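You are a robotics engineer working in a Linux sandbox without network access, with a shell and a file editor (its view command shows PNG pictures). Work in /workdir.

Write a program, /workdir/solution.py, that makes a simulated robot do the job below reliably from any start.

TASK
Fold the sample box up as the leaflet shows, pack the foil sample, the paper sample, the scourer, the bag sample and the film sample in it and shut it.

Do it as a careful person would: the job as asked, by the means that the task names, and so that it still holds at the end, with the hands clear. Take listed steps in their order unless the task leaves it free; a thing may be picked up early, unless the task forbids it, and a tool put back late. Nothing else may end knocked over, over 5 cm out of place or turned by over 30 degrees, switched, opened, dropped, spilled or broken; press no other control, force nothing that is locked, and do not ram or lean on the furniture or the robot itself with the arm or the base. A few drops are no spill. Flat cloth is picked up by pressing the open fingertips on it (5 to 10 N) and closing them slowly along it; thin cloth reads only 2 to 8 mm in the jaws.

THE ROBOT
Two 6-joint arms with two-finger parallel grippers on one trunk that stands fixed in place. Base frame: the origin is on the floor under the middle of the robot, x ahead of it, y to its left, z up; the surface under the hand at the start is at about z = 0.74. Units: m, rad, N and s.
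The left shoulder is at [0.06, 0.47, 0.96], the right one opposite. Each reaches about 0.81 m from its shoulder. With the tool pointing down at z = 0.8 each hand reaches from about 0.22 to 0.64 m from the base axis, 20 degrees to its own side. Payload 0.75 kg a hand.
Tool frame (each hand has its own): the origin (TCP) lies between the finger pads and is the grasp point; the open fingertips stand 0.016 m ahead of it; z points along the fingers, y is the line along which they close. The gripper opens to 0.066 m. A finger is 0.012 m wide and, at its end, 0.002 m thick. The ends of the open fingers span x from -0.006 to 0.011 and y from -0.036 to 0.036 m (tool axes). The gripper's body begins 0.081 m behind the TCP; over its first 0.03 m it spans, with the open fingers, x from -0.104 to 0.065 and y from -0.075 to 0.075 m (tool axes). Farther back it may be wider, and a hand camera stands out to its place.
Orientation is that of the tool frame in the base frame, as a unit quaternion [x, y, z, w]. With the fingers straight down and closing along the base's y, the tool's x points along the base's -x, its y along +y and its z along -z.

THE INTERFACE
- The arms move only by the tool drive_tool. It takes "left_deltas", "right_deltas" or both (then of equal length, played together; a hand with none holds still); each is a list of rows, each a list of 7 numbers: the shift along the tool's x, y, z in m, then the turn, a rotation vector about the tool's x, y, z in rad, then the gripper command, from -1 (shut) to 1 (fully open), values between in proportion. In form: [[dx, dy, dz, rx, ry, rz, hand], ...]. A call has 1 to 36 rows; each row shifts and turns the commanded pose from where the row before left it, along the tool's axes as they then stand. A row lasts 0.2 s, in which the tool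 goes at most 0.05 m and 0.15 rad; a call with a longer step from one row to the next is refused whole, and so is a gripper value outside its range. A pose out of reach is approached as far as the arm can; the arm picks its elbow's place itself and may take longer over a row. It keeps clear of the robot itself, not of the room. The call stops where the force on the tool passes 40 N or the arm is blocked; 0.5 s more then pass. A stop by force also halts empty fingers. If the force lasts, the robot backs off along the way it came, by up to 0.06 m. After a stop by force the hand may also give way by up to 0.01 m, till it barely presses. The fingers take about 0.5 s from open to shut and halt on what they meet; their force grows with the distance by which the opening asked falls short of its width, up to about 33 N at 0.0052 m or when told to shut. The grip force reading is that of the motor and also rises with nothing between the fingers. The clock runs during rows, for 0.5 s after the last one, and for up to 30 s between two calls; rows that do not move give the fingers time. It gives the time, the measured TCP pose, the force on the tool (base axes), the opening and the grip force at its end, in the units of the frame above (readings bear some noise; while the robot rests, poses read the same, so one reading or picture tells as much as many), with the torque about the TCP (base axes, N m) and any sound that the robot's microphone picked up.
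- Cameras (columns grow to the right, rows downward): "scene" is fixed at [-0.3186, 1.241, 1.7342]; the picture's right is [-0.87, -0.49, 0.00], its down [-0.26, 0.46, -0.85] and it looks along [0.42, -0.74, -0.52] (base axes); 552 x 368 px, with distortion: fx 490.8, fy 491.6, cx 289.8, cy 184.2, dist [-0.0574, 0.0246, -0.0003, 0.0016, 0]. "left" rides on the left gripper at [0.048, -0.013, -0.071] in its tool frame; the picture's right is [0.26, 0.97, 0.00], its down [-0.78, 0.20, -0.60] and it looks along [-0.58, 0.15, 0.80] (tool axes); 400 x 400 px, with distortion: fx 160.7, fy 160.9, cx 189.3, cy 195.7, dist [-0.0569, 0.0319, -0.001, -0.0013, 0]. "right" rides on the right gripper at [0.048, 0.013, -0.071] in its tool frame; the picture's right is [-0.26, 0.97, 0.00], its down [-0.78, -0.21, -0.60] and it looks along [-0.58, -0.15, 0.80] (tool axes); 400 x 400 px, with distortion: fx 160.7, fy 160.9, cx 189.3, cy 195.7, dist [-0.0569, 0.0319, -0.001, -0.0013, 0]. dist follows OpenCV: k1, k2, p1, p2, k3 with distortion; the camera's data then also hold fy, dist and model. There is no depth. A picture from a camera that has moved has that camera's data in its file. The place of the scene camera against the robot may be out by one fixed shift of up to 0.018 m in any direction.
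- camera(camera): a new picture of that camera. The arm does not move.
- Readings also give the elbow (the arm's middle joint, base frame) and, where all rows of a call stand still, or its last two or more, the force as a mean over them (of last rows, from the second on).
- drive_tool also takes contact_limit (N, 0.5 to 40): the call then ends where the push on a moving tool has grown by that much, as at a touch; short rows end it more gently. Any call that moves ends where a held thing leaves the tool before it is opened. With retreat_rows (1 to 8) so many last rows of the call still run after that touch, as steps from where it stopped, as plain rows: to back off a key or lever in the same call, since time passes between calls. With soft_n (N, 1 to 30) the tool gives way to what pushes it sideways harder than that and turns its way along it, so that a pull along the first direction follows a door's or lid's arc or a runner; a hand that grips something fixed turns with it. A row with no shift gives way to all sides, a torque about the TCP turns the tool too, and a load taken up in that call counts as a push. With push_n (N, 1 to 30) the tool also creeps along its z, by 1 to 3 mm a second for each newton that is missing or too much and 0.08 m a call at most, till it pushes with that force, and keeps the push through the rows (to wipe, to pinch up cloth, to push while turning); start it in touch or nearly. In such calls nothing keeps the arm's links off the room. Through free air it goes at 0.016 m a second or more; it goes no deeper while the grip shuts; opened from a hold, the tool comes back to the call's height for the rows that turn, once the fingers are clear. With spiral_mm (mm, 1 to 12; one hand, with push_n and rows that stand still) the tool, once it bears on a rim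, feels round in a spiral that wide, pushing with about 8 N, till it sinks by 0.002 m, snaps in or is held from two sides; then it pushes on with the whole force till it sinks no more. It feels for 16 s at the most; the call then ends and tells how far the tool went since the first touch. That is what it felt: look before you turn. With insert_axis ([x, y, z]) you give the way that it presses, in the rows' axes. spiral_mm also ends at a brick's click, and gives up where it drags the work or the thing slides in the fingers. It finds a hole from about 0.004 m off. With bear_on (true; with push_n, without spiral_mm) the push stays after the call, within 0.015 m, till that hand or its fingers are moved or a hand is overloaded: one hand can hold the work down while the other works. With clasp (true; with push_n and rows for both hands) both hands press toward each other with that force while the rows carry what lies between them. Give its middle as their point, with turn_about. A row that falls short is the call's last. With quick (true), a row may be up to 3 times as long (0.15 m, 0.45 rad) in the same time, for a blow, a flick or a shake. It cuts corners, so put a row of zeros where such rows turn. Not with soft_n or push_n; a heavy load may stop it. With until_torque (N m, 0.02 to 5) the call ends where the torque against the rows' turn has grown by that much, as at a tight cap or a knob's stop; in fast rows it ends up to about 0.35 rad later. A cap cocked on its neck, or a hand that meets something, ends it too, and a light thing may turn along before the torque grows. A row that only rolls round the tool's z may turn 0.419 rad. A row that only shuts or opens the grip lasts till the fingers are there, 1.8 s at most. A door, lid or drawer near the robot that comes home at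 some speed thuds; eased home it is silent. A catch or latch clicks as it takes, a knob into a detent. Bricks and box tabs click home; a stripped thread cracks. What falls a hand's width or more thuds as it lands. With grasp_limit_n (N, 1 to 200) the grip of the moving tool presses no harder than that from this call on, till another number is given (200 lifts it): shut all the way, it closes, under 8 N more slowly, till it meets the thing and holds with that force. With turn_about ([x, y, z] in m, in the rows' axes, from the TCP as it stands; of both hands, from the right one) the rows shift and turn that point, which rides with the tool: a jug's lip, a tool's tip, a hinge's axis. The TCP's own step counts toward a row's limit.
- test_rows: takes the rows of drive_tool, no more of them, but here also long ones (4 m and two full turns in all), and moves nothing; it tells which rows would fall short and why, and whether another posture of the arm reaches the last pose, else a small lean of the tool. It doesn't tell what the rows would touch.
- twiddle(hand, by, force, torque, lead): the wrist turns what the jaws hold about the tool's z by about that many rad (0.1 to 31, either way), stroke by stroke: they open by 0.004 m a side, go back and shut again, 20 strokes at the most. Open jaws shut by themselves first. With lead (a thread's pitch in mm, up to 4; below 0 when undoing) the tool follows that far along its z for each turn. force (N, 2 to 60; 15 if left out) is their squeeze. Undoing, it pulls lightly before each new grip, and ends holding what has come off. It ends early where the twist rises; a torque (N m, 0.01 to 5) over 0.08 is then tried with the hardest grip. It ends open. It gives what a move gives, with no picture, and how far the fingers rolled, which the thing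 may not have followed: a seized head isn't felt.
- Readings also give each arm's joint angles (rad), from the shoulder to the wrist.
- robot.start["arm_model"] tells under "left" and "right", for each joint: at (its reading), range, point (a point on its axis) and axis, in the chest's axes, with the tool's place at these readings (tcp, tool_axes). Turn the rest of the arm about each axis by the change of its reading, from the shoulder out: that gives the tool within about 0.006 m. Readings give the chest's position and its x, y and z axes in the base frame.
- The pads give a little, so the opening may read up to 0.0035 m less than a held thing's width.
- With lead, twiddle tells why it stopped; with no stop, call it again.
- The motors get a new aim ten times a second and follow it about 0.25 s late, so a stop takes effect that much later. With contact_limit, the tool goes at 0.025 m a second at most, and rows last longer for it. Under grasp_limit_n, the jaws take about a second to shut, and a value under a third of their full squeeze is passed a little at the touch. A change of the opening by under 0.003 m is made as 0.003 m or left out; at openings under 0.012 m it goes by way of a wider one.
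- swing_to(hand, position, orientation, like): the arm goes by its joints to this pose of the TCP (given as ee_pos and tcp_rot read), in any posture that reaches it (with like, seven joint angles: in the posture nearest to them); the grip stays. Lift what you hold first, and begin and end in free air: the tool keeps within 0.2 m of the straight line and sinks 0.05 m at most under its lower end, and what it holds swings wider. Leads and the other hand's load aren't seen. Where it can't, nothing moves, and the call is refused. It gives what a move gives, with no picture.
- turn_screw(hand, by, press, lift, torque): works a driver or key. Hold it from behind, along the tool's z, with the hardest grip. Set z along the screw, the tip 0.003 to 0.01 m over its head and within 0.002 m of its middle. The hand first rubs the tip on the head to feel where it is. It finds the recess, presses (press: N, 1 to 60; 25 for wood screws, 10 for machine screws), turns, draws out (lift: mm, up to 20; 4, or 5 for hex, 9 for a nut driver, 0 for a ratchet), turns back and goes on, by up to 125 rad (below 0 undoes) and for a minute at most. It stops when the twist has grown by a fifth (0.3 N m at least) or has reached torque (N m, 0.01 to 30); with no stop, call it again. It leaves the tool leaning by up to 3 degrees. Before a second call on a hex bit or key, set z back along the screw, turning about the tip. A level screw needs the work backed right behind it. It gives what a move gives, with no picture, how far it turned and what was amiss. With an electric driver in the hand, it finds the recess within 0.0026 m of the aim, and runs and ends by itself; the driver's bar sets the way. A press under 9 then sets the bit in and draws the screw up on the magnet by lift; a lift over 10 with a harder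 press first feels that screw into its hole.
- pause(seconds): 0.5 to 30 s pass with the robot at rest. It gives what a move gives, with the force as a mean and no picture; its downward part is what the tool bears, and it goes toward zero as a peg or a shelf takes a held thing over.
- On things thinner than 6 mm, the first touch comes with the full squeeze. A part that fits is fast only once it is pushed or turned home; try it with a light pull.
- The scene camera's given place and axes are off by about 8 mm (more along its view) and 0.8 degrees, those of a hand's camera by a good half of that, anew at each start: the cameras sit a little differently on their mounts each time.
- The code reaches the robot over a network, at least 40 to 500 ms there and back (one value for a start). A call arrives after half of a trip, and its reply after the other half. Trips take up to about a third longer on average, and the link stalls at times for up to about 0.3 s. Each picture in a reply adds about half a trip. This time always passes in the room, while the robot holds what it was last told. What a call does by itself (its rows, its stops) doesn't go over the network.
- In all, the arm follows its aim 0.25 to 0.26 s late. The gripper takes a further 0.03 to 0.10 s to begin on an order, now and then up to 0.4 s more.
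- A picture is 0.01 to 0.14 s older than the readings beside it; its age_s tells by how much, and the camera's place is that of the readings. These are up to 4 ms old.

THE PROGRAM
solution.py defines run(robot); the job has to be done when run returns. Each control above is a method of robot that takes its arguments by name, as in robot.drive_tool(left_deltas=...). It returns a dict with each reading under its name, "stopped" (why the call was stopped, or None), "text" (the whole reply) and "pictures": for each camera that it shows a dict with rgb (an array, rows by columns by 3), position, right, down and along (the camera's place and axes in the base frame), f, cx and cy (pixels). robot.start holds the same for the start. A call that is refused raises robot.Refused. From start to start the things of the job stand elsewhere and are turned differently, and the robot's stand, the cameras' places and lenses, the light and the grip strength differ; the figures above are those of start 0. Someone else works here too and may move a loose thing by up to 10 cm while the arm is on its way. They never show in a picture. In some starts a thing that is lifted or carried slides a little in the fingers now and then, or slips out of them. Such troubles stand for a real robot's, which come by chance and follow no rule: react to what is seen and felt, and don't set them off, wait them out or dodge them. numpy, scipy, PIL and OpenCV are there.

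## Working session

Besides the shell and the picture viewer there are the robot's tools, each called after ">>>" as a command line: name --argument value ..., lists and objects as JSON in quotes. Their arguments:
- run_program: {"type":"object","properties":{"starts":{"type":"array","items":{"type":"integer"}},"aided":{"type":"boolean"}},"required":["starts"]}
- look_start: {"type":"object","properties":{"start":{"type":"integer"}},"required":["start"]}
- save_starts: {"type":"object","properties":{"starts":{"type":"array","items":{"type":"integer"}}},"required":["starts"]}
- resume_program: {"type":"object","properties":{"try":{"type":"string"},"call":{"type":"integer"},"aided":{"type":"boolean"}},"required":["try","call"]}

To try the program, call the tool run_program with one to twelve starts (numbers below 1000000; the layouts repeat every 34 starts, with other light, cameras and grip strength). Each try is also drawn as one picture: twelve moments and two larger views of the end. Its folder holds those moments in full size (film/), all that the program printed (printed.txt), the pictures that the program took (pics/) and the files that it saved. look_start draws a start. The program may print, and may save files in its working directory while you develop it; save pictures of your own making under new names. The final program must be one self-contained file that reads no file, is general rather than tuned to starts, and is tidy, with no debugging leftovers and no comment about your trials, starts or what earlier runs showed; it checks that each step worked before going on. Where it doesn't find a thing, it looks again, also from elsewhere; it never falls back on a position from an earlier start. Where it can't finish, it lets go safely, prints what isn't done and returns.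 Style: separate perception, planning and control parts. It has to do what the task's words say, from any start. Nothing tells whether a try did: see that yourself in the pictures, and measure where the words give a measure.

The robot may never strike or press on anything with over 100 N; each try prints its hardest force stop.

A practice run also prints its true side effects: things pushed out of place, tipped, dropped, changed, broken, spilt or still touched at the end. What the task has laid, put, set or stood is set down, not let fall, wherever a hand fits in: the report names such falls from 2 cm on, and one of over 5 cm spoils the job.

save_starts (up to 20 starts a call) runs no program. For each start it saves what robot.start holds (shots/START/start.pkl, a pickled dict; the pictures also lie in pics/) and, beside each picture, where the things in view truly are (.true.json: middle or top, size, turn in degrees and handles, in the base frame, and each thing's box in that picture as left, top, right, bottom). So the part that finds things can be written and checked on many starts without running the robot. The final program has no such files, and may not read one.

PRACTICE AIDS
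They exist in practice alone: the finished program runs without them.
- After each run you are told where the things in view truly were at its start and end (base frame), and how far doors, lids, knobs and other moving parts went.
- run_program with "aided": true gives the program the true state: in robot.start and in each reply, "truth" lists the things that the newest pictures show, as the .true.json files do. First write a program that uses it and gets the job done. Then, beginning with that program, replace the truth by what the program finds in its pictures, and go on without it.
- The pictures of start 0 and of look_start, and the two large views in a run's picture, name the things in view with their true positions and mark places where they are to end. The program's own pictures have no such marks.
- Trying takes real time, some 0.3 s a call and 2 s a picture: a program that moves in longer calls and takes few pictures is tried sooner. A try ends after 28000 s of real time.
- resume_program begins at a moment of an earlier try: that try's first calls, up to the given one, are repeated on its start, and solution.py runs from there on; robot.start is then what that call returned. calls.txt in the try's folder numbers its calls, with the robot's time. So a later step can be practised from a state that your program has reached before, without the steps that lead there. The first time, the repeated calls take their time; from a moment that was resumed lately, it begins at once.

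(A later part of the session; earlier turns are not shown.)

```bash
cd /workdir; diff tmp/solution_100.py solution.py | head -300
```

```text
330c330
<     Kind("bag sample", (135, 26, 26), True, "right", [(-0.9, -0.10, 0.05, 0.34)], 0.2, (-25, -14)),
---
>     Kind("bag sample", (135, 26, 26), True, "right", [(-0.9, -0.12, -0.1, 0.34)], 0.2, (-25, -14)),
622,623c622,623
< def find_sample(clues, area, base=0.0):
<     """The place (x, y, yaw) of a sample within an area, from the view that shows it best; None if none does."""
---
> def find_sample(clues, area, least, base=0.0):
>     """The place (x, y, yaw) of a sample within an area, from the view that scores best; None if none gets `least`."""
625c625
<     return best.refine(place, base) if score > 1.3 else None
---
>     return best.refine(place, base) if score > least else None
896a897,902
>     def renew_holds(self, busy):
>         """Tells the arms that are not busy their push again, which a stop makes the robot forget."""
>         for arm in self.arms.values():
>             if arm not in busy and arm.push.any():
>                 arm.stay()
> 
1054,1055c1060,1064
< def drive(plans, **options):
<     """Sends each arm's (command, gap) stations to the robot, in as few calls as they fit."""
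---
> def drive(plans, resume=True, **options):
>     """Sends each arm's (command, gap) stations to the robot, in as few calls as they fit.
> 
>     If card leaves the jaws or a sample settles in them, the robot stops; with `resume` the rest is sent again.
>     """
1071a1081,1084
>         if problem:
>             if not resume:
>                 return
>             link.renew_holds(arms)
1075c1088
<     """How far a call got that was cut short. It goes on only if card left the jaws or a sample settled in them."""
---
>     """How far a call got that was cut short. Raises Trouble unless the stop was harmless."""
1081,1083d1093
<     for helper in link.arms.values():
<         if helper not in arms and helper.push.any():
<             helper.stay()
1279c1289,1292
<     """Leads a turned-in ear further round and nips it against its side, so that it springs back to square."""
---
>     """Leads a turned-in ear further round and nips it against its side, so that it springs back to square.
> 
>     The nip is brief: a crease sets with time, and an ear that stays too far in gets under the inner wall.
>     """
1294c1307
<                wait=2, grasp_limit_n=30)
---
>                resume=False, grasp_limit_n=30)
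1296a1310
>     arm.link.renew_holds([arm])
1336a1351,1352
>     # A wall that has been rolled before is lower and gives more: the finger has to be lower and further in.
>     high, play = (53, 6) if front_slope(box) - now < 80 else (49, 2)
1343c1359
<         return y - 11 * min(0.21, cos(angle) / sin(angle)) - press, max(z - 11, 2)
---
>         return y - 11 * min(0.21, cos(angle) / sin(angle)) - press, np.clip(z - 11, 2, high)
1345a1362
>         height, out = min(height, high), min(out, play)
1358c1375
<         arm.move(at(95, 53, -60), step=6)
---
>         arm.move(at(95, high, -60), step=6)
1361c1378
<     arm.follow([(at(96, 54, -60, gap), gap) for gap in (60, 54)], wait=2, grasp_limit_n=60)
---
>     arm.follow([(at(96, high + 1, -60, gap), gap) for gap in (60, 54)], wait=2, grasp_limit_n=60)
1385a1403,1404
>         elif np.linalg.norm(presser.reading("ft_force")) > 33.5:    # any more, and the robot would stop on force
>             continue
1708c1727
<         if box_agreement(views, box) < 0.85:
---
>         if box_agreement(views, box) < 0.93:
1760c1779
<     def find(self, views, kind, area):
---
>     def find(self, views, kind, area, least=1.3):
1763c1782
<         place = find_sample(clues, area)
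---
>         place = find_sample(clues, area, least)
1765c1784
<         return find_sample(clues, around(place, 70), base) if base else place
---
>         return find_sample(clues, around(place, 70), least, base) if base else place
1788,1789c1807,1810
<         known = self.lying[kind]
<         place = self.find([self.view(arm)], kind, around(known, 120))
---
>         views, known = [self.view(arm)], self.lying[kind]
>         place = self.find(views, kind, around(known, 120))
>         if place is None:           # in shade it stands out less, which will do where it is expected
>             place = self.find(views, kind, around(known, 25), 1.05)
1891,1892c1912,1913
<         flat_to = 165 if front_slope(self.box) < 8 else 105 if self.box.angles["front wall"] < 5 else 30
<         rows = {self.left: range(30, flat_to + 1, 15), self.right: range(-270, -179, 15)}
---
>         flat_to = 165 if front_slope(self.box) < 8 else 105 if self.box.angles["front wall"] < 5 else 0
>         rows = {self.left: range(min(30, flat_to), flat_to + 1, 15), self.right: range(-270, -179, 15)}
1898c1919
<     def place_box(self, station):
---
>     def place_box(self, station, loose=None):
1909c1930
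<         self.until(lambda: self.box_within(PLACED), action, 6, {})
---
>         self.until(lambda: self.box_within(PLACED), action, 6, loose or {})
1916c1937,1938
<                 self.place_box(self.station)
---
>                 self.place_box(self.station, loose)
>                 self.overview(loose)
1980a2003
>                 self.box = self.box.changed(angles=sprung_back)
1986c2009
<                 self.look(self.alone(self.left), loose, {"front wall": 54, "wall top": 36, "inner wall": 72})
---
>                 self.look(self.alone(self.left), loose, sprung_back)
1987a2011
>         sprung_back = {"front wall": 54, "wall top": 36, "inner wall": 72}
1991c2015
<         self.work(lambda: self.latched, action, loose, 5)
---
>         self.work(lambda: self.latched, action, loose, 6)
```

```bash
cd /workdir; cp solution.py tmp/solution_108.py; rm -rf tmp/src_108; cp -r src tmp/src_108; md5sum solution.py
```

```text
930951df0048be75de352dd15c2fca4f  solution.py
```

>>> run_program --starts '[307,309,311,312,313,314,316,318,319,321,323,324]' --aided false

```text
start 307: the program ran to its end; ended at 1049 s after 697 calls; force stops 0; side effects: none; picture: runs/108_start307/film.png
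truly, at the start (base frame, m): sample box middle [0.373, 0.047, 0.741], turned -166.0 degrees; foil sample middle [0.329, 0.342, 0.751], turned 95.0 degrees; sample box inside top [0.373, 0.045, 0.743], turned -166.0 degrees; paper sample middle [0.59, 0.302, 0.751], turned -25.0 degrees; scourer middle [0.303, -0.51, 0.751], turned 119.0 degrees; bag sample middle [0.262, -0.367, 0.753], turned 13.0 degrees; film sample middle [0.445, -0.403, 0.753], turned -18.0 degrees; sample box right lid wing middle [0.306, -0.208, 0.741], turned to 0.0 degrees (shut 90.0, open 0.0); sample box lid middle [0.427, -0.175, 0.741], turned to 0.0 degrees (shut 90.0, open 0.0); sample box lid flap middle [0.453, -0.279, 0.741], turned to 0.0 degrees (shut 90.0, open 0.0); sample box front wall middle [0.345, 0.16, 0.741], turned to -0.0 degrees (shut 90.0, open 0.0); sample box right back ear middle [0.268, -0.097, 0.741], turned to 0.0 degrees (shut 90.0, open 0.0); sample box wall top middle [0.338, 0.19, 0.741], turned to -0.0 degrees (shut 90.0, open 0.0); sample box back wall middle [0.401, -0.067, 0.741], turned to -0.0 degrees (shut 90.0, open 0.0); sample box right side middle [0.24, 0.014, 0.741], turned to 0.0 degrees (shut 90.0, open 0.0); sample box right front ear middle [0.213, 0.126, 0.741], turned to -0.0 degrees (shut 90.0, open 0.0)
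truly, at the end (base frame, m): sample box middle [0.383, 0.036, 0.741], turned 179.0 degrees; foil sample middle [0.447, 0.026, 0.754], turned 89.0 degrees; sample box inside top [0.383, 0.034, 0.743], turned 179.0 degrees; paper sample middle [0.401, 0.028, 0.754], turned -90.0 degrees; bag sample middle [0.358, 0.025, 0.756], turned -91.0 degrees; sample box wall top middle [0.384, 0.122, 0.797], turned to 79.7 degrees (shut 90.0, open 0.0); sample box front wall middle [0.384, 0.125, 0.769], turned to 89.6 degrees (shut 90.0, open 0.0); sample box lid flap middle [0.384, 0.115, 0.772], turned to 87.4 degrees (shut 90.0, open 0.0); sample box back wall middle [0.382, -0.053, 0.769], turned to 89.2 degrees (shut 90.0, open 0.0); sample box right back ear middle [0.302, -0.048, 0.769], turned to 91.1 degrees (shut 90.0, open 0.0); sample box lid middle [0.383, 0.03, 0.796], turned to 91.4 degrees (shut 90.0, open 0.0); sample box left back ear middle [0.462, -0.051, 0.769], turned to 89.6 degrees (shut 90.0, open 0.0); sample box right lid wing middle [0.278, 0.035, 0.774], turned to 88.1 degrees (shut 90.0, open 0.0); sample box right side middle [0.274, 0.037, 0.769], turned to 89.3 degrees (shut 90.0, open 0.0); sample box left lid wing middle [0.488, 0.032, 0.774], turned to 88.6 degrees (shut 90.0, open 0.0); sample box left side middle [0.492, 0.035, 0.769], turned to 89.3 degrees (shut 90.0, open 0.0)
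truly, parts that move: sample box right lid wing turns from 90 (shut) to 0 (open) degrees: 0 at the start, 0 to 165 on the way, 88.1 at the end; sample box lid turns from 90 (shut) to 0 (open) degrees: 0 at the start, -1.1 to 91.4 on the way, 91.4 at the end; sample box lid flap turns from 90 (shut) to 0 (open) degrees: 0 at the start, 0 to 109.8 on the way, 87.4 at the end; sample box front wall turns from 90 (shut) to 0 (open) degrees: -0 at the start, -0.1 to 90.6 on the way, 89.6 at the end; sample box right back ear turns from 90 (shut) to 0 (open) degrees: 0 at the start, -77.2 to 172 on the way, 91.1 at the end; sample box wall top turns from 90 (shut) to 0 (open) degrees: -0 at the start, -0.3 to 81.2 on the way, 79.7 at the end; sample box back wall turns from 90 (shut) to 0 (open) degrees: -0 at the start, -0.1 to 90.5 on the way, 89.2 at the end; sample box right side turns from 90 (shut) to 0 (open) degrees: 0 at the start, 0 to 161.1 on the way, 89.3 at the end
The box is folded, packed and shut.

start 309: the program ran to its end; ended at 1103 s after 753 calls; force stops 2, the hardest at 40 N; side effects: none; picture: runs/108_start309/film.png
truly, at the start (base frame, m): sample box middle [0.34, -0.067, 0.741], turned 172.0 degrees; foil sample middle [0.304, 0.271, 0.751], turned 126.0 degrees; sample box inside top [0.34, -0.069, 0.743], turned 172.0 degrees; paper sample middle [0.644, 0.222, 0.751], turned -25.0 degrees; scourer middle [0.477, -0.569, 0.751], turned 58.0 degrees; bag sample middle [0.275, -0.479, 0.753], turned -17.0 degrees; film sample middle [0.516, -0.475, 0.753], turned -4.0 degrees; sample box front wall middle [0.356, 0.049, 0.741], turned to -0.0 degrees (shut 90.0, open 0.0); sample box wall top middle [0.36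, 0.079, 0.741], turned to -0.0 degrees (shut 90.0, open 0.0); sample box inner wall middle [0.364, 0.109, 0.741], turned to -0.0 degrees (shut 90.0, open 0.0); sample box right front ear middle [0.22, 0.065, 0.741], turned to -0.0 degrees (shut 90.0, open 0.0); sample box left front ear middle [0.491, 0.028, 0.741], turned to -0.0 degrees (shut 90.0, open 0.0); sample box lid flap middle [0.295, -0.399, 0.741], turned to 0.0 degrees (shut 90.0, open 0.0); sample box lid middle [0.309, -0.293, 0.741], turned to 0.0 degrees (shut 90.0, open 0.0); sample box right side middle [0.205, -0.049, 0.741], turned to 0.0 degrees (shut 90.0, open 0.0); sample box left side middle [0.476, -0.086, 0.741], turned to 0.0 degrees (shut 90.0, open 0.0)
truly, at the end (base frame, m): sample box middle [0.389, 0.025, 0.741], turned 179.0 degrees; foil sample middle [0.451, 0.014, 0.754], turned 88.0 degrees; sample box inside top [0.389, 0.024, 0.743], turned 179.0 degrees; paper sample middle [0.406, 0.017, 0.754], turned -90.0 degrees; scourer middle [0.429, 0.007, 0.776], turned -91.0 degrees; bag sample middle [0.275, -0.479, 0.753], turned -17.0 degrees; film sample middle [0.516, -0.475, 0.753], turned -4.0 degrees; sample box lid flap middle [0.384, -0.286, 0.825], turned to 54.5 degrees (shut 90.0, open 0.0); sample box right lid wing middle [0.281, -0.193, 0.802], turned to 90.1 degrees (shut 90.0, open 0.0); sample box lid middle [0.386, -0.197, 0.78], turned to -1.3 degrees (shut 90.0, open 0.0); sample box left lid wing middle [0.49, -0.196, 0.802], turned to 88.9 degrees (shut 90.0, open 0.0); sample box wall top middle [0.39, 0.111, 0.797], turned to 81.3 degrees (shut 90.0, open 0.0); sample box front wall middle [0.391, 0.115, 0.769], turned to 89.5 degrees (shut 90.0,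 open 0.0); sample box inner wall middle [0.39, 0.108, 0.77], turned to 97.8 degrees (shut 90.0, open 0.0); sample box back wall middle [0.387, -0.09, 0.75], turned to 16.9 degrees (shut 90.0, open 0.0); sample box right back ear middle [0.308, -0.058, 0.769], turned to 92.4 degrees (shut 90.0, open 0.0)
truly, parts that move: sample box front wall turns from 90 (shut) to 0 (open) degrees: -0 at the start, -0.1 to 91 on the way, 89.5 at the end; sample box wall top turns from 90 (shut) to 0 (open) degrees: -0 at the start, -0.4 to 84 on the way, 81.3 at the end; sample box inner wall turns from 90 (shut) to 0 (open) degrees: -0 at the start, -0.1 to 131.7 on the way, 97.8 at the end; sample box right front ear turns from 90 (shut) to 0 (open) degrees: -0 at the start, -73.9 to 172 on the way, 89.6 at the end; sample box left front ear turns from 90 (shut) to 0 (open) degrees: -0 at the start, -30.3 to 172 on the way, 89.6 at the end; sample box lid flap turns from 90 (shut) to 0 (open) degrees: 0 at the start, 0 to 110.6 on the way, 54.5 at the end; sample box lid turns from 90 (shut) to 0 (open) degrees: 0 at the start, -1.3 to 4.9 on the way, -1.3 at the end; sample box right side turns from 90 (shut) to 0 (open) degrees: 0 at the start, 0 to 159.7 on the way, 89.2 at the end
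Backing off: stopped in row 2 (right hand): the force on the tool passed its limit at 40 N (the readings are from after the stop); the commanded pose is now the measured one
Backing off: stopped in row 3 (left hand): the force on the tool passed its limit at 40 N (the readings are from after the stop); the commanded pose is now the measured one
Backing off: the paper sample has slipped out
Could not pack the bag sample: it did not take.
Not done: pack the bag sample; pack the film sample; shut the lid

start 311: the program ran to its end; ended at 1018 s after 686 calls; force stops 0; side effects: none; picture: runs/108_start311/film.png
truly, at the start (base frame, m): sample box middle [0.42, 0.037, 0.741], turned 172.0 degrees; foil sample middle [0.319, 0.341, 0.751], turned -172.0 degrees; sample box inside top [0.42, 0.036, 0.743], turned 172.0 degrees; paper sample middle [0.504, 0.359, 0.751], turned 148.0 degrees; scourer middle [0.405, -0.513, 0.751], turned 54.0 degrees; bag sample middle [0.277, -0.415, 0.753], turned -35.0 degrees; film sample middle [0.542, -0.348, 0.753], turned 24.0 degrees; sample box lid middle [0.386, -0.188, 0.741], turned to 0.0 degrees (shut 90.0, open 0.0); sample box lid flap middle [0.371, -0.294, 0.741], turned to 0.0 degrees (shut 90.0, open 0.0); sample box right lid wing middle [0.261, -0.173, 0.741], turned to 0.0 degrees (shut 90.0, open 0.0); sample box back wall middle [0.403, -0.078, 0.741], turned to -0.0 degrees (shut 90.0, open 0.0); sample box left lid wing middle [0.511, -0.21, 0.741], turned to 0.0 degrees (shut 90.0, open 0.0); sample box right back ear middle [0.268, -0.057, 0.741], turned to 0.0 degrees (shut 90.0, open 0.0); sample box right front ear middle [0.302, 0.171, 0.741], turned to -0.0 degrees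 (shut 90.0, open 0.0); sample box right side middle [0.285, 0.057, 0.741], turned to 0.0 degrees (shut 90.0, open 0.0); sample box front wall middle [0.437, 0.153, 0.741], turned to -0.0 degrees (shut 90.0, open 0.0)
truly, at the end (base frame, m): sample box middle [0.388, 0.024, 0.741], turned 179.0 degrees; foil sample middle [0.452, 0.009, 0.754], turned -91.0 degrees; sample box inside top [0.388, 0.022, 0.743], turned 179.0 degrees; paper sample middle [0.407, 0.006, 0.754], turned -91.0 degrees; sample box wall top middle [0.39, 0.11, 0.797], turned to 78.5 degrees (shut 90.0, open 0.0); sample box front wall middle [0.39, 0.113, 0.769], turned to 89.7 degrees (shut 90.0, open 0.0); sample box inner wall middle [0.389, 0.106, 0.771], turned to 101.8 degrees (shut 90.0, open 0.0); sample box back wall middle [0.387, -0.066, 0.769], turned to 89.6 degrees (shut 90.0, open 0.0); sample box right back ear middle [0.307, -0.061, 0.769], turned to 89.6 degrees (shut 90.0, open 0.0); sample box lid middle [0.388, 0.018, 0.796], turned to 91.0 degrees (shut 90.0, open 0.0); sample box left back ear middle [0.467, -0.063, 0.769], turned to 89.6 degrees (shut 90.0, open 0.0); sample box right lid wing middle [0.283, 0.023, 0.774], turned to 88.1 degrees (shut 90.0, open 0.0); sample box right side middle [0.279, 0.025, 0.769], turned to 89.3 degrees (shut 90.0, open 0.0); sample box left side middle [0.498, 0.022, 0.769], turned to 89.3 degrees (shut 90.0, open 0.0); guide bar middle [0.539, 0.669, 0.751], turned 0.0 degrees
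truly, parts that move: sample box lid turns from 90 (shut) to 0 (open) degrees: 0 at the start, -1.3 to 91 on the way, 91 at the end; sample box lid flap turns from 90 (shut) to 0 (open) degrees: 0 at the start, 0 to 108.6 on the way, 87.9 at the end; sample box right lid wing turns from 90 (shut) to 0 (open) degrees: 0 at the start, 0 to 167.1 on the way, 88.1 at the end; sample box back wall turns from 90 (shut) to 0 (open) degrees: -0 at the start, -0.1 to 90.5 on the way, 89.6 at the end; sample box left lid wing turns from 90 (shut) to 0 (open) degrees: 0 at the start, 0 to 171.7 on the way, 88.1 at the end; sample box right back ear turns from 90 (shut) to 0 (open) degrees: 0 at the start, -73.8 to 172 on the way, 89.6 at the end; sample box right front ear turns from 90 (shut) to 0 (open) degrees: -0 at the start, -73.8 to 172 on the way, 89.6 at the end; sample box right side turns from 90 (shut) to 0 (open) degrees: 0 at the start, 0 to 160.5 on the way, 89.3 at the end
The box is folded, packed and shut.

start 312: the program ran to its end; ended at 1123 s after 669 calls; force stops 0; side effects: none; picture: runs/108_start312/film.png
truly, at the start (base frame, m): sample box middle [0.42, -0.022, 0.741], turned 171.0 degrees; foil sample middle [0.388, 0.267, 0.751], turned -72.0 degrees; sample box inside top [0.42, -0.023, 0.743], turned 171.0 degrees; paper sample middle [0.537, 0.336, 0.751], turned 48.0 degrees; scourer middle [0.484, -0.537, 0.751], turned -53.0 degrees; bag sample middle [0.371, -0.419, 0.753], turned 10.0 degrees; film sample middle [0.563, -0.407, 0.753], turned 13.0 degrees; sample box lid flap middle [0.37, -0.353, 0.741], turned to 0.0 degrees (shut 90.0, open 0.0); sample box right front ear middle [0.302, 0.112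, 0.741], turned to -0.0 degrees (shut 90.0, open 0.0); sample box lid middle [0.386, -0.247, 0.741], turned to 0.0 degrees (shut 90.0, open 0.0); sample box front wall middle [0.437, 0.094, 0.741], turned to -0.0 degrees (shut 90.0, open 0.0); sample box right side middle [0.285, -0.001, 0.741], turned to 0.0 degrees (shut 90.0, open 0.0); sample box wall top middle [0.442, 0.124, 0.741], turned to -0.0 degrees (shut 90.0, open 0.0); sample box inner wall middle [0.446, 0.154, 0.741], turned to -0.0 degrees (shut 90.0, open 0.0); sample box left lid wing middle [0.51, -0.27, 0.741], turned to 0.0 degrees (shut 90.0, open 0.0); sample box right lid wing middle [0.261, -0.232, 0.741], turned to 0.0 degrees (shut 90.0, open 0.0)
truly, at the end (base frame, m): sample box middle [0.397, 0.03, 0.741], turned -180.0 degrees; foil sample middle [0.462, 0.022, 0.754], turned 89.0 degrees; sample box inside top [0.397, 0.029, 0.743], turned -180.0 degrees; paper sample middle [0.416, 0.02, 0.754], turned 90.0 degrees; sample box wall top middle [0.396, 0.116, 0.797], turned to 79.6 degrees (shut 90.0, open 0.0); sample box front wall middle [0.396, 0.12, 0.769], turned to 89.6 degrees (shut 90.0, open 0.0); sample box inner wall middle [0.396, 0.113, 0.771], turned to 100.7 degrees (shut 90.0, open 0.0); sample box back wall middle [0.397, -0.06, 0.769], turned to 87.7 degrees (shut 90.0, open 0.0); sample box right back ear middle [0.317, -0.055, 0.769], turned to 89.7 degrees (shut 90.0, open 0.0); sample box lid middle [0.397, 0.023, 0.796], turned to 92.8 degrees (shut 90.0, open 0.0); sample box left back ear middle [0.476, -0.055, 0.769], turned to 89.7 degrees (shut 90.0, open 0.0); sample box right lid wing middle [0.291, 0.026, 0.774], turned to 88.1 degrees (shut 90.0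, open 0.0); sample box right side middle [0.287, 0.03, 0.769], turned to 89.4 degrees (shut 90.0, open 0.0); sample box left side middle [0.506, 0.03, 0.769], turned to 89.4 degrees (shut 90.0, open 0.0); guide bar middle [0.589, 0.619, 0.751], turned 0.0 degrees
truly, parts that move: sample box lid flap turns from 90 (shut) to 0 (open) degrees: 0 at the start, 0 to 112.2 on the way, 85.7 at the end; sample box right front ear turns from 90 (shut) to 0 (open) degrees: -0 at the start, -75.6 to 172 on the way, 89.6 at the end; sample box lid turns from 90 (shut) to 0 (open) degrees: 0 at the start, -1.2 to 92.8 on the way, 92.8 at the end; sample box front wall turns from 90 (shut) to 0 (open) degrees: -0 at the start, -0.1 to 90.5 on the way, 89.6 at the end; sample box right side turns from 90 (shut) to 0 (open) degrees: 0 at the start, 0 to 160.8 on the way, 89.4 at the end; sample box wall top turns from 90 (shut) to 0 (open) degrees: -0 at the start, -0.7 to 82 on the way, 79.6 at the end; sample box inner wall turns from 90 (shut) to 0 (open) degrees: -0 at the start, -0.1 to 131.3 on the way, 100.7 at the end; sample box left lid wing turns from 90 (shut) to 0 (open) degrees: 0 at the start, 0 to 172 on the way, 89.2 at the end
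The box is folded, packed and shut.

start 313: the program ran to its end; ended at 1173 s after 722 calls; force stops 0; side effects: none; picture: runs/108_start313/film.png
truly, at the start (base frame, m): sample box middle [0.383, 0.061, 0.741], turned 167.0 degrees; foil sample middle [0.421, 0.372, 0.751], turned -85.0 degrees; sample box inside top [0.382, 0.06, 0.743], turned 167.0 degrees; paper sample middle [0.558, 0.312, 0.751], turned 82.0 degrees; scourer middle [0.537, -0.557, 0.751], turned -163.0 degrees; bag sample middle [0.354, -0.336, 0.753], turned 14.0 degrees; film sample middle [0.502, -0.405, 0.753], turned 7.0 degrees; sample box lid flap middle [0.307, -0.265, 0.741], turned to 0.0 degrees (shut 90.0, open 0.0); sample box left lid wing middle [0.454, -0.193, 0.741], turned to 0.0 degrees (shut 90.0, open 0.0); sample box lid middle [0.331, -0.161, 0.741], turned to 0.0 degrees (shut 90.0, open 0.0); sample box right side middle [0.249, 0.092, 0.741], turned to 0.0 degrees (shut 90.0, open 0.0); sample box back wall middle [0.356, -0.053, 0.741], turned to -0.0 degrees (shut 90.0, open 0.0); sample box right lid wing middle [0.208, -0.136, 0.741], turned to 0.0 degrees (shut 90.0, open 0.0); sample box left back ear middle [0.49, -0.081, 0.741], turned to 0.0 degrees (shut 90.0, open 0.0); sample box right back ear middle [0.224, -0.02, 0.741], turned to 0.0 degrees (shut 90.0, open 0.0); sample box right front ear middle [0.275, 0.204, 0.741], turned to -0.0 degrees (shut 90.0, open 0.0)
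truly, at the end (base frame, m): sample box middle [0.397, 0.031, 0.741], turned -180.0 degrees; foil sample middle [0.46, 0.02, 0.754], turned -90.0 degrees; sample box inside top [0.397, 0.029, 0.743], turned -180.0 degrees; paper sample middle [0.414, 0.019, 0.754], turned 90.0 degrees; sample box wall top middle [0.397, 0.117, 0.797], turned to 82.6 degrees (shut 90.0, open 0.0); sample box front wall middle [0.397, 0.12, 0.769], turned to 89.6 degrees (shut 90.0, open 0.0); sample box inner wall middle [0.397, 0.114, 0.77], turned to 97.8 degrees (shut 90.0, open 0.0); sample box back wall middle [0.397, -0.059, 0.769], turned to 87.7 degrees (shut 90.0, open 0.0); sample box right back ear middle [0.318, -0.055, 0.769], turned to 89.5 degrees (shut 90.0, open 0.0); sample box lid middle [0.397, 0.024, 0.795], turned to 93.0 degrees (shut 90.0, open 0.0); sample box left back ear middle [0.477, -0.055, 0.769], turned to 89.5 degrees (shut 90.0, open 0.0); sample box right side middle [0.288, 0.031, 0.769], turned to 90.1 degrees (shut 90.0, open 0.0); sample box right lid wing middle [0.292, 0.027, 0.774], turned to 88.2 degrees (shut 90.0, open 0.0); sample box left side middle [0.506, 0.031, 0.769], turned to 90.1 degrees (shut 90.0, open 0.0)
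truly, parts that move: sample box lid flap turns from 90 (shut) to 0 (open) degrees: 0 at the start, 0 to 108.4 on the way, 85.6 at the end; sample box left lid wing turns from 90 (shut) to 0 (open) degrees: 0 at the start, 0 to 172 on the way, 88.7 at the end; sample box lid turns from 90 (shut) to 0 (open) degrees: 0 at the start, -1.4 to 93 on the way, 93 at the end; sample box right side turns from 90 (shut) to 0 (open) degrees: 0 at the start, 0 to 160.6 on the way, 90.1 at the end; sample box back wall turns from 90 (shut) to 0 (open) degrees: -0 at the start, -0 to 90.5 on the way, 87.7 at the end; sample box right lid wing turns from 90 (shut) to 0 (open) degrees: 0 at the start, 0 to 170.3 on the way, 88.2 at the end; sample box left back ear turns from 90 (shut) to 0 (open) degrees: 0 at the start, -46.3 to 172 on the way, 89.5 at the end; sample box right back ear turns from 90 (shut) to 0 (open) degrees: 0 at the start, -76.1 to 172 on the way, 89.5 at the end
The box is folded, packed and shut.

start 314: the program ran to its end; ended at 1176 s after 647 calls; force stops 0; side effects: none; picture: runs/108_start314/film.png
truly, at the start (base frame, m): sample box middle [0.435, 0.021, 0.741], turned -179.0 degrees; foil sample middle [0.352, 0.297, 0.751], turned -5.0 degrees; sample box inside top [0.435, 0.019, 0.743], turned -179.0 degrees; paper sample middle [0.37, 0.386, 0.751], turned -163.0 degrees; scourer middle [0.618, -0.522, 0.751], turned 153.0 degrees; bag sample middle [0.338, -0.469, 0.753], turned 20.0 degrees; film sample middle [0.549, -0.414, 0.753], turned 32.0 degrees; sample box lid middle [0.437, -0.208, 0.741], turned to 0.0 degrees (shut 90.0, open 0.0); sample box lid flap middle [0.439, -0.315, 0.741], turned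 to 0.0 degrees (shut 90.0, open 0.0); sample box right lid wing middle [0.311, -0.213, 0.741], turned to 0.0 degrees (shut 90.0, open 0.0); sample box back wall middle [0.436, -0.096, 0.741], turned to -0.0 degrees (shut 90.0, open 0.0); sample box left lid wing middle [0.563, -0.21, 0.741], turned to 0.0 degrees (shut 90.0, open 0.0); sample box right back ear middle [0.3, -0.096, 0.741], turned to 0.0 degrees (shut 90.0, open 0.0); sample box right side middle [0.298, 0.019, 0.741], turned to 0.0 degrees (shut 90.0, open 0.0); sample box right front ear middle [0.297, 0.134, 0.741], turned to -0.0 degrees (shut 90.0, open 0.0); sample box left back ear middle [0.573, -0.093, 0.741], turned to 0.0 degrees (shut 90.0, open 0.0)
truly, at the end (base frame, m): sample box middle [0.39, 0.024, 0.741], turned 179.0 degrees; foil sample middle [0.454, 0.017, 0.754], turned 88.0 degrees; sample box inside top [0.39, 0.023, 0.743], turned 179.0 degrees; paper sample middle [0.407, 0.016, 0.754], turned -91.0 degrees; sample box wall top middle [0.392, 0.11, 0.797], turned to 80.2 degrees (shut 90.0, open 0.0); sample box front wall middle [0.392, 0.114, 0.769], turned to 89.6 degrees (shut 90.0, open 0.0); sample box inner wall middle [0.392, 0.107, 0.771], turned to 100.1 degrees (shut 90.0, open 0.0); sample box back wall middle [0.388, -0.066, 0.769], turned to 87.8 degrees (shut 90.0, open 0.0); sample box right back ear middle [0.308, -0.06, 0.769], turned to 89.5 degrees (shut 90.0, open 0.0); sample box lid middle [0.39, 0.017, 0.793], turned to 94.4 degrees (shut 90.0, open 0.0); sample box left back ear middle [0.468, -0.063, 0.769], turned to 89.5 degrees (shut 90.0, open 0.0); sample box right side middle [0.281, 0.027, 0.769], turned to 89.8 degrees (shut 90.0,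 open 0.0); sample box right lid wing middle [0.285, 0.022, 0.772], turned to 90.1 degrees (shut 90.0, open 0.0); sample box left side middle [0.499, 0.022, 0.769], turned to 89.9 degrees (shut 90.0, open 0.0); guide bar middle [0.589, 0.619, 0.751], turned 0.0 degrees
truly, parts that move: sample box lid turns from 90 (shut) to 0 (open) degrees: 0 at the start, -1.2 to 94.4 on the way, 94.4 at the end; sample box lid flap turns from 90 (shut) to 0 (open) degrees: 0 at the start, 0 to 112.7 on the way, 84.1 at the end; sample box right lid wing turns from 90 (shut) to 0 (open) degrees: 0 at the start, 0 to 170.2 on the way, 90.1 at the end; sample box back wall turns from 90 (shut) to 0 (open) degrees: -0 at the start, -0.1 to 90.5 on the way, 87.8 at the end; sample box left lid wing turns from 90 (shut) to 0 (open) degrees: 0 at the start, 0 to 172 on the way, 89.2 at the end; sample box right back ear turns from 90 (shut) to 0 (open) degrees: 0 at the start, -73.5 to 168.6 on the way, 89.5 at the end; sample box right side turns from 90 (shut) to 0 (open) degrees: 0 at the start, 0 to 160.1 on the way, 89.8 at the end; sample box right front ear turns from 90 (shut) to 0 (open) degrees: -0 at the start, -73.5 to 172 on the way, 89.6 at the end
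The box is folded, packed and shut.

start 316: the program ran to its end; ended at 1037 s after 691 calls; force stops 0; side effects: none; picture: runs/108_start316/film.png
truly, at the start (base frame, m): sample box middle [0.441, 0.032, 0.741], turned -176.0 degrees; foil sample middle [0.368, 0.314, 0.751], turned 165.0 degrees; sample box inside top [0.441, 0.03, 0.743], turned -176.0 degrees; paper sample middle [0.55, 0.291, 0.751], turned -37.0 degrees; scourer middle [0.399, -0.509, 0.751], turned 163.0 degrees; bag sample middle [0.343, -0.37, 0.753], turned -2.0 degrees; film sample middle [0.518, -0.391, 0.753], turned 6.0 degrees; sample box right side middle [0.305, 0.022, 0.741], turned to 0.0 degrees (shut 90.0, open 0.0); sample box right front ear middle [0.296, 0.137, 0.741], turned to -0.0 degrees (shut 90.0, open 0.0); sample box front wall middle [0.432, 0.149, 0.741], turned to -0.0 degrees (shut 90.0, open 0.0); sample box wall top middle [0.43, 0.179, 0.741], turned to -0.0 degrees (shut 90.0, open 0.0); sample box right back ear middle [0.313, -0.093, 0.741], turned to 0.0 degrees (shut 90.0, open 0.0); sample box inner wall middle [0.428, 0.21, 0.741], turned to -0.0 degrees (shut 90.0, open 0.0); sample box back wall middle [0.45, -0.084, 0.741], turned to -0.0 degrees (shut 90.0, open 0.0); sample box left side middle [0.577, 0.042, 0.741], turned to 0.0 degrees (shut 90.0, open 0.0); sample box left front ear middle [0.569, 0.157, 0.741], turned to -0.0 degrees (shut 90.0, open 0.0)
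truly, at the end (base frame, m): sample box middle [0.399, 0.031, 0.741], turned 180.0 degrees; foil sample middle [0.463, 0.022, 0.754], turned -90.0 degrees; sample box inside top [0.399, 0.03, 0.743], turned 180.0 degrees; paper sample middle [0.416, 0.019, 0.754], turned 90.0 degrees; sample box wall top middle [0.399, 0.117, 0.797], turned to 82.7 degrees (shut 90.0, open 0.0); sample box front wall middle [0.399, 0.121, 0.769], turned to 89.6 degrees (shut 90.0, open 0.0); sample box inner wall middle [0.399, 0.114, 0.77], turned to 97.6 degrees (shut 90.0, open 0.0); sample box lid flap middle [0.399, 0.109, 0.771], turned to 85.6 degrees (shut 90.0, open 0.0); sample box back wall middle [0.399, -0.059, 0.769], turned to 87.7 degrees (shut 90.0, open 0.0); sample box right back ear middle [0.319, -0.054, 0.769], turned to 89.5 degrees (shut 90.0, open 0.0); sample box lid middle [0.399, 0.024, 0.796], turned to 92.9 degrees (shut 90.0, open 0.0); sample box left back ear middle [0.478, -0.055, 0.769], turned to 89.5 degrees (shut 90.0, open 0.0); sample box right lid wing middle [0.294, 0.028, 0.774], turned to 89.3 degrees (shut 90.0, open 0.0); sample box right side middle [0.29, 0.032, 0.769], turned to 89.9 degrees (shut 90.0, open 0.0); sample box left side middle [0.508, 0.031, 0.769], turned to 90.0 degrees (shut 90.0, open 0.0)
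truly, parts that move: sample box right side turns from 90 (shut) to 0 (open) degrees: 0 at the start, 0 to 159.6 on the way, 89.9 at the end; sample box right front ear turns from 90 (shut) to 0 (open) degrees: -0 at the start, -73.4 to 172 on the way, 89.6 at the end; sample box front wall turns from 90 (shut) to 0 (open) degrees: -0 at the start, -0.1 to 90.6 on the way, 89.6 at the end; sample box wall top turns from 90 (shut) to 0 (open) degrees: -0 at the start, -0 to 84.9 on the way, 82.7 at the end; sample box right back ear turns from 90 (shut) to 0 (open) degrees: 0 at the start, -73.4 to 172 on the way, 89.5 at the end; sample box inner wall turns from 90 (shut) to 0 (open) degrees: -0 at the start, -0.1 to 132.4 on the way, 97.6 at the end; sample box back wall turns from 90 (shut) to 0 (open) degrees: -0 at the start, -0.1 to 90.5 on the way, 87.7 at the end; sample box left side turns from 90 (shut) to 0 (open) degrees: 0 at the start, 0 to 155.4 on the way, 90 at the end
The box is folded, packed and shut.

start 318: the program ran to its end; ended at 1028 s after 660 calls; force stops 0; side effects: none; picture: runs/108_start318/film.png
truly, at the start (base frame, m): sample box middle [0.381, 0.021, 0.741], turned 178.0 degrees; foil sample middle [0.408, 0.361, 0.751], turned -145.0 degrees; sample box inside top [0.381, 0.02, 0.743], turned 178.0 degrees; paper sample middle [0.596, 0.328, 0.751], turned -147.0 degrees; scourer middle [0.441, -0.547, 0.751], turned -35.0 degrees; bag sample middle [0.327, -0.404, 0.753], turned -16.0 degrees; film sample middle [0.508, -0.361, 0.753], turned 31.0 degrees; sample box front wall middle [0.384, 0.138, 0.741], turned to -0.0 degrees (shut 90.0, open 0.0); sample box wall top middle [0.385,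 0.169, 0.741], turned to -0.0 degrees (shut 90.0, open 0.0); sample box right front ear middle [0.248, 0.14, 0.741], turned to -0.0 degrees (shut 90.0, open 0.0); sample box inner wall middle [0.386, 0.199, 0.741], turned to -0.0 degrees (shut 90.0, open 0.0); sample box lid flap middle [0.372, -0.314, 0.741], turned to 0.0 degrees (shut 90.0, open 0.0); sample box left lid wing middle [0.501, -0.213, 0.741], turned to 0.0 degrees (shut 90.0, open 0.0); sample box right side middle [0.245, 0.025, 0.741], turned to 0.0 degrees (shut 90.0, open 0.0); sample box lid middle [0.375, -0.207, 0.741], turned to 0.0 degrees (shut 90.0, open 0.0); sample box left front ear middle [0.521, 0.133, 0.741], turned to -0.0 degrees (shut 90.0, open 0.0)
truly, at the end (base frame, m): sample box middle [0.389, 0.029, 0.741], turned 179.0 degrees; foil sample middle [0.453, 0.018, 0.754], turned -91.0 degrees; sample box inside top [0.389, 0.028, 0.743], turned 179.0 degrees; paper sample middle [0.406, 0.015, 0.754], turned 90.0 degrees; sample box wall top middle [0.39, 0.115, 0.797], turned to 83.2 degrees (shut 90.0, open 0.0); sample box front wall middle [0.39, 0.119, 0.769], turned to 89.6 degrees (shut 90.0, open 0.0); sample box inner wall middle [0.39, 0.112, 0.77], turned to 97.2 degrees (shut 90.0, open 0.0); sample box lid flap middle [0.39, 0.108, 0.771], turned to 85.5 degrees (shut 90.0, open 0.0); sample box back wall middle [0.388, -0.061, 0.769], turned to 87.7 degrees (shut 90.0, open 0.0); sample box right back ear middle [0.308, -0.055, 0.769], turned to 89.6 degrees (shut 90.0, open 0.0); sample box lid middle [0.389, 0.022, 0.795], turned to 93.0 degrees (shut 90.0, open 0.0); sample box left back ear middle [0.468, -0.057, 0.769], turned to 89.6 degrees (shut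 90.0, open 0.0); sample box right lid wing middle [0.284, 0.027, 0.774], turned to 88.1 degrees (shut 90.0, open 0.0); sample box right side middle [0.28, 0.031, 0.769], turned to 89.4 degrees (shut 90.0, open 0.0); sample box left side middle [0.498, 0.028, 0.769], turned to 89.4 degrees (shut 90.0, open 0.0)
truly, parts that move: sample box front wall turns from 90 (shut) to 0 (open) degrees: -0 at the start, -0.1 to 90.5 on the way, 89.6 at the end; sample box wall top turns from 90 (shut) to 0 (open) degrees: -0 at the start, -0 to 86.5 on the way, 83.2 at the end; sample box right front ear turns from 90 (shut) to 0 (open) degrees: -0 at the start, -68.9 to 172 on the way, 89.6 at the end; sample box inner wall turns from 90 (shut) to 0 (open) degrees: -0 at the start, -0.1 to 130.1 on the way, 97.2 at the end; sample box lid flap turns from 90 (shut) to 0 (open) degrees: 0 at the start, 0 to 111 on the way, 85.5 at the end; sample box left lid wing turns from 90 (shut) to 0 (open) degrees: 0 at the start, 0 to 171.8 on the way, 88.3 at the end; sample box right side turns from 90 (shut) to 0 (open) degrees: 0 at the start, 0 to 159.2 on the way, 89.4 at the end; sample box lid turns from 90 (shut) to 0 (open) degrees: 0 at the start, -1.4 to 93 on the way, 93 at the end
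The box is folded, packed and shut.

start 319: the program ran to its end; ended at 1076 s after 676 calls; force stops 0; side effects: none; picture: runs/108_start319/film.png
truly, at the start (base frame, m): sample box middle [0.394, 0.005, 0.741], turned 151.0 degrees; foil sample middle [0.402, 0.365, 0.751], turned -87.0 degrees; sample box inside top [0.393, 0.004, 0.743], turned 151.0 degrees; paper sample middle [0.552, 0.275, 0.751], turned -108.0 degrees; scourer middle [0.613, -0.445, 0.751], turned -124.0 degrees; bag sample middle [0.413, -0.34, 0.753], turned 40.0 degrees; film sample middle [0.568, -0.33, 0.753], turned 22.0 degrees; sample box left lid wing middle [0.392, -0.258, 0.741], turned to 0.0 degrees (shut 90.0, open 0.0); sample box right front ear middle [0.33, 0.172, 0.741], turned to -0.0 degrees (shut 90.0, open 0.0); sample box left back ear middle [0.458, -0.161, 0.741], turned to 0.0 degrees (shut 90.0, open 0.0); sample box right side middle [0.275, 0.072, 0.741], turned to 0.0 degrees (shut 90.0, open 0.0); sample box front wall middle [0.451, 0.107, 0.741], turned to -0.0 degrees (shut 90.0, open 0.0); sample box lid middle [0.283, -0.194, 0.741], turned to -0.0 degrees (shut 90.0, open 0.0); sample box wall top middle [0.466, 0.134, 0.741], turned to -0.0 degrees (shut 90.0, open 0.0); sample box back wall middle [0.337, -0.097, 0.741], turned to -0.0 degrees (shut 90.0, open 0.0); sample box inner wall middle [0.48, 0.161, 0.741], turned to -0.0 degrees (shut 90.0, open 0.0)
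truly, at the end (base frame, m): sample box middle [0.392, 0.033, 0.741], turned 180.0 degrees; foil sample middle [0.456, 0.023, 0.754], turned -90.0 degrees; sample box inside top [0.392, 0.031, 0.743], turned 180.0 degrees; paper sample middle [0.409, 0.02, 0.754], turned -90.0 degrees; sample box wall top middle [0.392, 0.119, 0.797], turned to 80.6 degrees (shut 90.0, open 0.0); sample box front wall middle [0.392, 0.122, 0.769], turned to 89.6 degrees (shut 90.0, open 0.0); sample box inner wall middle [0.392, 0.116, 0.771], turned to 99.8 degrees (shut 90.0, open 0.0); sample box lid flap middle [0.392, 0.111, 0.772], turned to 85.7 degrees (shut 90.0, open 0.0); sample box back wall middle [0.391, -0.057, 0.769], turned to 87.7 degrees (shut 90.0, open 0.0); sample box right back ear middle [0.311, -0.052, 0.769], turned to 89.6 degrees (shut 90.0, open 0.0); sample box lid middle [0.392, 0.026, 0.796], turned to 92.9 degrees (shut 90.0, open 0.0); sample box left back ear middle [0.471, -0.053, 0.769], turned to 89.6 degrees (shut 90.0, open 0.0); sample box right lid wing middle [0.287, 0.03, 0.774], turned to 89.1 degrees (shut 90.0, open 0.0); sample box right side middle [0.283, 0.034, 0.769], turned to 89.4 degrees (shut 90.0, open 0.0); sample box left side middle [0.501, 0.032, 0.769], turned to 89.4 degrees (shut 90.0, open 0.0); guide bar middle [0.589, 0.619, 0.751], turned 0.0 degrees
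truly, parts that move: sample box left lid wing turns from 90 (shut) to 0 (open) degrees: 0 at the start, 0 to 172 on the way, 88.7 at the end; sample box right front ear turns from 90 (shut) to 0 (open) degrees: -0 at the start, -75.5 to 172 on the way, 89.6 at the end; sample box left back ear turns from 90 (shut) to 0 (open) degrees: 0 at the start, -47.1 to 172 on the way, 89.6 at the end; sample box right side turns from 90 (shut) to 0 (open) degrees: 0 at the start, 0 to 160.7 on the way, 89.4 at the end; sample box front wall turns from 90 (shut) to 0 (open) degrees: -0 at the start, -0.1 to 90.5 on the way, 89.6 at the end; sample box lid turns from 90 (shut) to 0 (open) degrees: -0 at the start, -1.1 to 92.9 on the way, 92.9 at the end; sample box wall top turns from 90 (shut) to 0 (open) degrees: -0 at the start, -0.2 to 81.6 on the way, 80.6 at the end; sample box back wall turns from 90 (shut) to 0 (open) degrees: -0 at the start, -0.1 to 90.5 on the way, 87.7 at the end
The box is folded, packed and shut.

start 321: the program ran to its end; ended at 1049 s after 689 calls; force stops 0; side effects: none; picture: runs/108_start321/film.png
truly, at the start (base frame, m): sample box middle [0.39, -0.017, 0.741], turned -172.0 degrees; foil sample middle [0.363, 0.282, 0.751], turned 112.0 degrees; sample box inside top [0.39, -0.018, 0.743], turned -172.0 degrees; paper sample middle [0.535, 0.269, 0.751], turned -98.0 degrees; scourer middle [0.428, -0.535, 0.751], turned -169.0 degrees; bag sample middle [0.275, -0.499, 0.753], turned 28.0 degrees; film sample middle [0.598, -0.445, 0.753], turned 9.0 degrees; sample box front wall middle [0.372, 0.099, 0.741], turned to -0.0 degrees (shut 90.0, open 0.0); sample box lid flap middle [0.439, -0.348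, 0.741], turned to 0.0 degrees (shut 90.0, open 0.0); sample box wall top middle [0.368, 0.129, 0.741], turned to -0.0 degrees (shut 90.0, open 0.0); sample box inner wall middle [0.363, 0.159, 0.741], turned to -0.0 degrees (shut 90.0, open 0.0); sample box right front ear middle [0.238, 0.077, 0.741], turned to -0.0 degrees (shut 90.0, open 0.0); sample box right side middle [0.254, -0.037, 0.741], turned to 0.0 degrees (shut 90.0, open 0.0); sample box right lid wing middle [0.299, -0.264, 0.741], turned to 0.0 degrees (shut 90.0, open 0.0); sample box lid middle [0.423, -0.242, 0.741], turned to 0.0 degrees (shut 90.0, open 0.0); sample box left front ear middle [0.508, 0.117, 0.741], turned to -0.0 degrees (shut 90.0, open 0.0)
truly, at the end (base frame, m): sample box middle [0.391, 0.027, 0.741], turned 180.0 degrees; foil sample middle [0.455, 0.016, 0.754], turned 89.0 degrees; sample box inside top [0.391, 0.025, 0.743], turned 180.0 degrees; paper sample middle [0.41, 0.012, 0.754], turned -90.0 degrees; sample box wall top middle [0.391, 0.113, 0.797], turned to 82.2 degrees (shut 90.0, open 0.0); sample box front wall middle [0.391, 0.116, 0.769], turned to 89.6 degrees (shut 90.0, open 0.0); sample box inner wall middle [0.391, 0.109, 0.77], turned to 98.0 degrees (shut 90.0, open 0.0); sample box lid flap middle [0.391, 0.105, 0.772], turned to 85.9 degrees (shut 90.0, open 0.0); sample box back wall middle [0.391, -0.063, 0.769], turned to 87.7 degrees (shut 90.0, open 0.0); sample box right back ear middle [0.311, -0.059, 0.769], turned to 89.5 degrees (shut 90.0, open 0.0); sample box lid middle [0.391, 0.02, 0.796], turned to 92.9 degrees (shut 90.0, open 0.0); sample box left back ear middle [0.471, -0.059, 0.769], turned to 89.5 degrees (shut 90.0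, open 0.0); sample box right lid wing middle [0.286, 0.023, 0.774], turned to 88.1 degrees (shut 90.0, open 0.0); sample box right side middle [0.281, 0.027, 0.769], turned to 89.4 degrees (shut 90.0, open 0.0); guide bar middle [0.539, 0.569, 0.751], turned 0.0 degrees; sample box left lid wing middle [0.496, 0.023, 0.774], turned to 88.6 degrees (shut 90.0, open 0.0)
truly, parts that move: sample box front wall turns from 90 (shut) to 0 (open) degrees: -0 at the start, -0.1 to 90.5 on the way, 89.6 at the end; sample box lid flap turns from 90 (shut) to 0 (open) degrees: 0 at the start, 0 to 112 on the way, 85.9 at the end; sample box wall top turns from 90 (shut) to 0 (open) degrees: -0 at the start, -0.1 to 82.2 on the way, 82.2 at the end; sample box inner wall turns from 90 (shut) to 0 (open) degrees: -0 at the start, -0.1 to 132 on the way, 98 at the end; sample box right front ear turns from 90 (shut) to 0 (open) degrees: -0 at the start, -73.8 to 172 on the way, 89.6 at the end; sample box right side turns from 90 (shut) to 0 (open) degrees: 0 at the start, 0 to 159.8 on the way, 89.4 at the end; sample box right lid wing turns from 90 (shut) to 0 (open) degrees: 0 at the start, 0 to 170.6 on the way, 88.1 at the end; sample box lid turns from 90 (shut) to 0 (open) degrees: 0 at the start, -1.4 to 92.9 on the way, 92.9 at the end
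The box is folded, packed and shut.

start 323: the program ran to its end; ended at 1386 s after 777 calls; force stops 1, the hardest at 40 N; side effects: none; picture: runs/108_start323/film.png
truly, at the start (base frame, m): sample box middle [0.409, 0.051, 0.741], turned -177.0 degrees; foil sample middle [0.383, 0.307, 0.751], turned -9.0 degrees; sample box inside top [0.409, 0.049, 0.743], turned -177.0 degrees; paper sample middle [0.472, 0.426, 0.751], turned -175.0 degrees; scourer middle [0.436, -0.513, 0.751], turned -113.0 degrees; bag sample middle [0.315, -0.364, 0.753], turned 2.0 degrees; film sample middle [0.511, -0.367, 0.753], turned 20.0 degrees; sample box front wall middle [0.403, 0.167, 0.741], turned to -0.0 degrees (shut 90.0, open 0.0); sample box wall top middle [0.402, 0.198, 0.741], turned to -0.0 degrees (shut 90.0, open 0.0); sample box inner wall middle [0.4, 0.228, 0.741], turned to -0.0 degrees (shut 90.0, open 0.0); sample box right front ear middle [0.267, 0.159, 0.741], turned to -0.0 degrees (shut 90.0, open 0.0); sample box left front ear middle [0.54, 0.172, 0.741], turned to -0.0 degrees (shut 90.0, open 0.0); sample box right side middle [0.272, 0.044, 0.741], turned to 0.0 degrees (shut 90.0, open 0.0); sample box left side middle [0.545, 0.057, 0.741], turned to 0.0 degrees (shut 90.0, open 0.0); sample box right lid wing middle [0.294, -0.187, 0.741], turned to 0.0 degrees (shut 90.0, open 0.0); sample box lid middle [0.419, -0.177, 0.741], turned to 0.0 degrees (shut 90.0, open 0.0)
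truly, at the end (base frame, m): sample box middle [0.394, 0.036, 0.741], turned -180.0 degrees; foil sample middle [0.458, 0.024, 0.754], turned 90.0 degrees; sample box inside top [0.394, 0.034, 0.743], turned -180.0 degrees; paper sample middle [0.411, 0.025, 0.754], turned -89.0 degrees; sample box wall top middle [0.394, 0.122, 0.797], turned to 78.3 degrees (shut 90.0, open 0.0); sample box front wall middle [0.394, 0.125, 0.769], turned to 89.7 degrees (shut 90.0, open 0.0); sample box inner wall middle [0.394, 0.119, 0.771], turned to 102.0 degrees (shut 90.0, open 0.0); sample box back wall middle [0.395, -0.054, 0.769], turned to 87.7 degrees (shut 90.0, open 0.0); sample box right back ear middle [0.315, -0.05, 0.769], turned to 89.5 degrees (shut 90.0, open 0.0); sample box lid middle [0.394, 0.029, 0.796], turned to 92.8 degrees (shut 90.0, open 0.0); sample box left back ear middle [0.474, -0.049, 0.769], turned to 89.5 degrees (shut 90.0, open 0.0); sample box right lid wing middle [0.29, 0.031, 0.774], turned to 90.3 degrees (shut 90.0, open 0.0); sample box right side middle [0.285, 0.035, 0.769], turned to 89.3 degrees (shut 90.0, open 0.0); sample box left lid wing middle [0.499, 0.033, 0.774], turned to 89.6 degrees (shut 90.0, open 0.0); sample box left side middle [0.503, 0.037, 0.769], turned to 90.1 degrees (shut 90.0, open 0.0)
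truly, parts that move: sample box front wall turns from 90 (shut) to 0 (open) degrees: -0 at the start, -0.1 to 90.6 on the way, 89.7 at the end; sample box wall top turns from 90 (shut) to 0 (open) degrees: -0 at the start, -0.7 to 82.7 on the way, 78.3 at the end; sample box inner wall turns from 90 (shut) to 0 (open) degrees: -0 at the start, -0.1 to 132.8 on the way, 102 at the end; sample box right front ear turns from 90 (shut) to 0 (open) degrees: -0 at the start, -73.4 to 172 on the way, 89.6 at the end; sample box left front ear turns from 90 (shut) to 0 (open) degrees: -0 at the start, -69.9 to 172 on the way, 89.6 at the end; sample box right side turns from 90 (shut) to 0 (open) degrees: 0 at the start, 0 to 160.2 on the way, 89.3 at the end; sample box left side turns from 90 (shut) to 0 (open) degrees: 0 at the start, 0 to 159.1 on the way, 90.1 at the end; sample box right lid wing turns from 90 (shut) to 0 (open) degrees: 0 at the start, 0 to 171.5 on the way, 90.3 at the end
Backing off: stopped in row 5 (right hand): the force on the tool passed its limit at 40 N (the readings are from after the stop); the commanded pose is now the measured one
The box is folded, packed and shut.

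start 324: the program ran to its end; ended at 145 s after 94 calls; force stops 0; side effects: none; picture: runs/108_start324/film.png
truly, at the start (base frame, m): sample box middle [0.4, 0.028, 0.741], turned -172.0 degrees; foil sample middle [0.333, 0.429, 0.751], turned 132.0 degrees; sample box inside top [0.4, 0.027, 0.743], turned -172.0 degrees; paper sample middle [0.471, 0.324, 0.751], turned 123.0 degrees; scourer middle [0.42, -0.413, 0.751], turned -25.0 degrees; bag sample middle [0.271, -0.337, 0.753], turned 35.0 degrees; film sample middle [0.577, -0.333, 0.753], turned 19.0 degrees; sample box right side middle [0.265, 0.01, 0.741], turned to 0.0 degrees (shut 90.0, open 0.0); sample box right front ear middle [0.25, 0.124, 0.741], turned to -0.0 degrees (shut 90.0, open 0.0); sample box right lid wing middle [0.306, -0.218, 0.741], turned to 0.0 degrees (shut 90.0, open 0.0); sample box lid middle [0.43, -0.198, 0.741], turned to 0.0 degrees (shut 90.0, open 0.0); sample box front wall middle [0.385, 0.144, 0.741], turned to -0.0 degrees (shut 90.0, open 0.0); sample box wall top middle [0.38, 0.175, 0.741], turned to -0.0 degrees (shut 90.0, open 0.0); sample box lid flap middle [0.445, -0.304, 0.741], turned to 0.0 degrees (shut 90.0, open 0.0); sample box inner wall middle [0.376, 0.205, 0.741], turned to -0.0 degrees (shut 90.0, open 0.0); sample box right back ear middle [0.28, -0.104, 0.741], turned to 0.0 degrees (shut 90.0, open 0.0)
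truly, at the end (base frame, m): sample box middle [0.4, 0.028, 0.741], turned -172.0 degrees; foil sample middle [0.333, 0.429, 0.751], turned 132.0 degrees; sample box inside top [0.4, 0.027, 0.743], turned -172.0 degrees; paper sample middle [0.471, 0.324, 0.751], turned 123.0 degrees; scourer middle [0.42, -0.413, 0.751], turned -25.0 degrees; bag sample middle [0.271, -0.337, 0.753], turned 35.0 degrees; film sample middle [0.491, -0.481, 0.753], turned 29.0 degrees; sample box lid flap middle [0.445, -0.304, 0.741], turned to 0.0 degrees (shut 90.0, open 0.0); sample box right lid wing middle [0.306, -0.218, 0.741], turned to 0.0 degrees (shut 90.0, open 0.0); sample box inner wall middle [0.376, 0.205, 0.741], turned to -0.0 degrees (shut 90.0, open 0.0); sample box lid middle [0.43, -0.198, 0.741], turned to 0.0 degrees (shut 90.0, open 0.0); sample box front wall middle [0.385, 0.144, 0.741], turned to -0.0 degrees (shut 90.0, open 0.0); sample box right front ear middle [0.25, 0.124, 0.741], turned to -0.0 degrees (shut 90.0, open 0.0); sample box right back ear middle [0.28, -0.104, 0.741], turned to 0.0 degrees (shut 90.0, open 0.0); sample box left front ear middle [0.52, 0.16, 0.741], turned to -0.0 degrees (shut 90.0, open 0.0); sample box back wall middle [0.416, -0.087, 0.741], turned to -0.0 degrees (shut 90.0, open 0.0)
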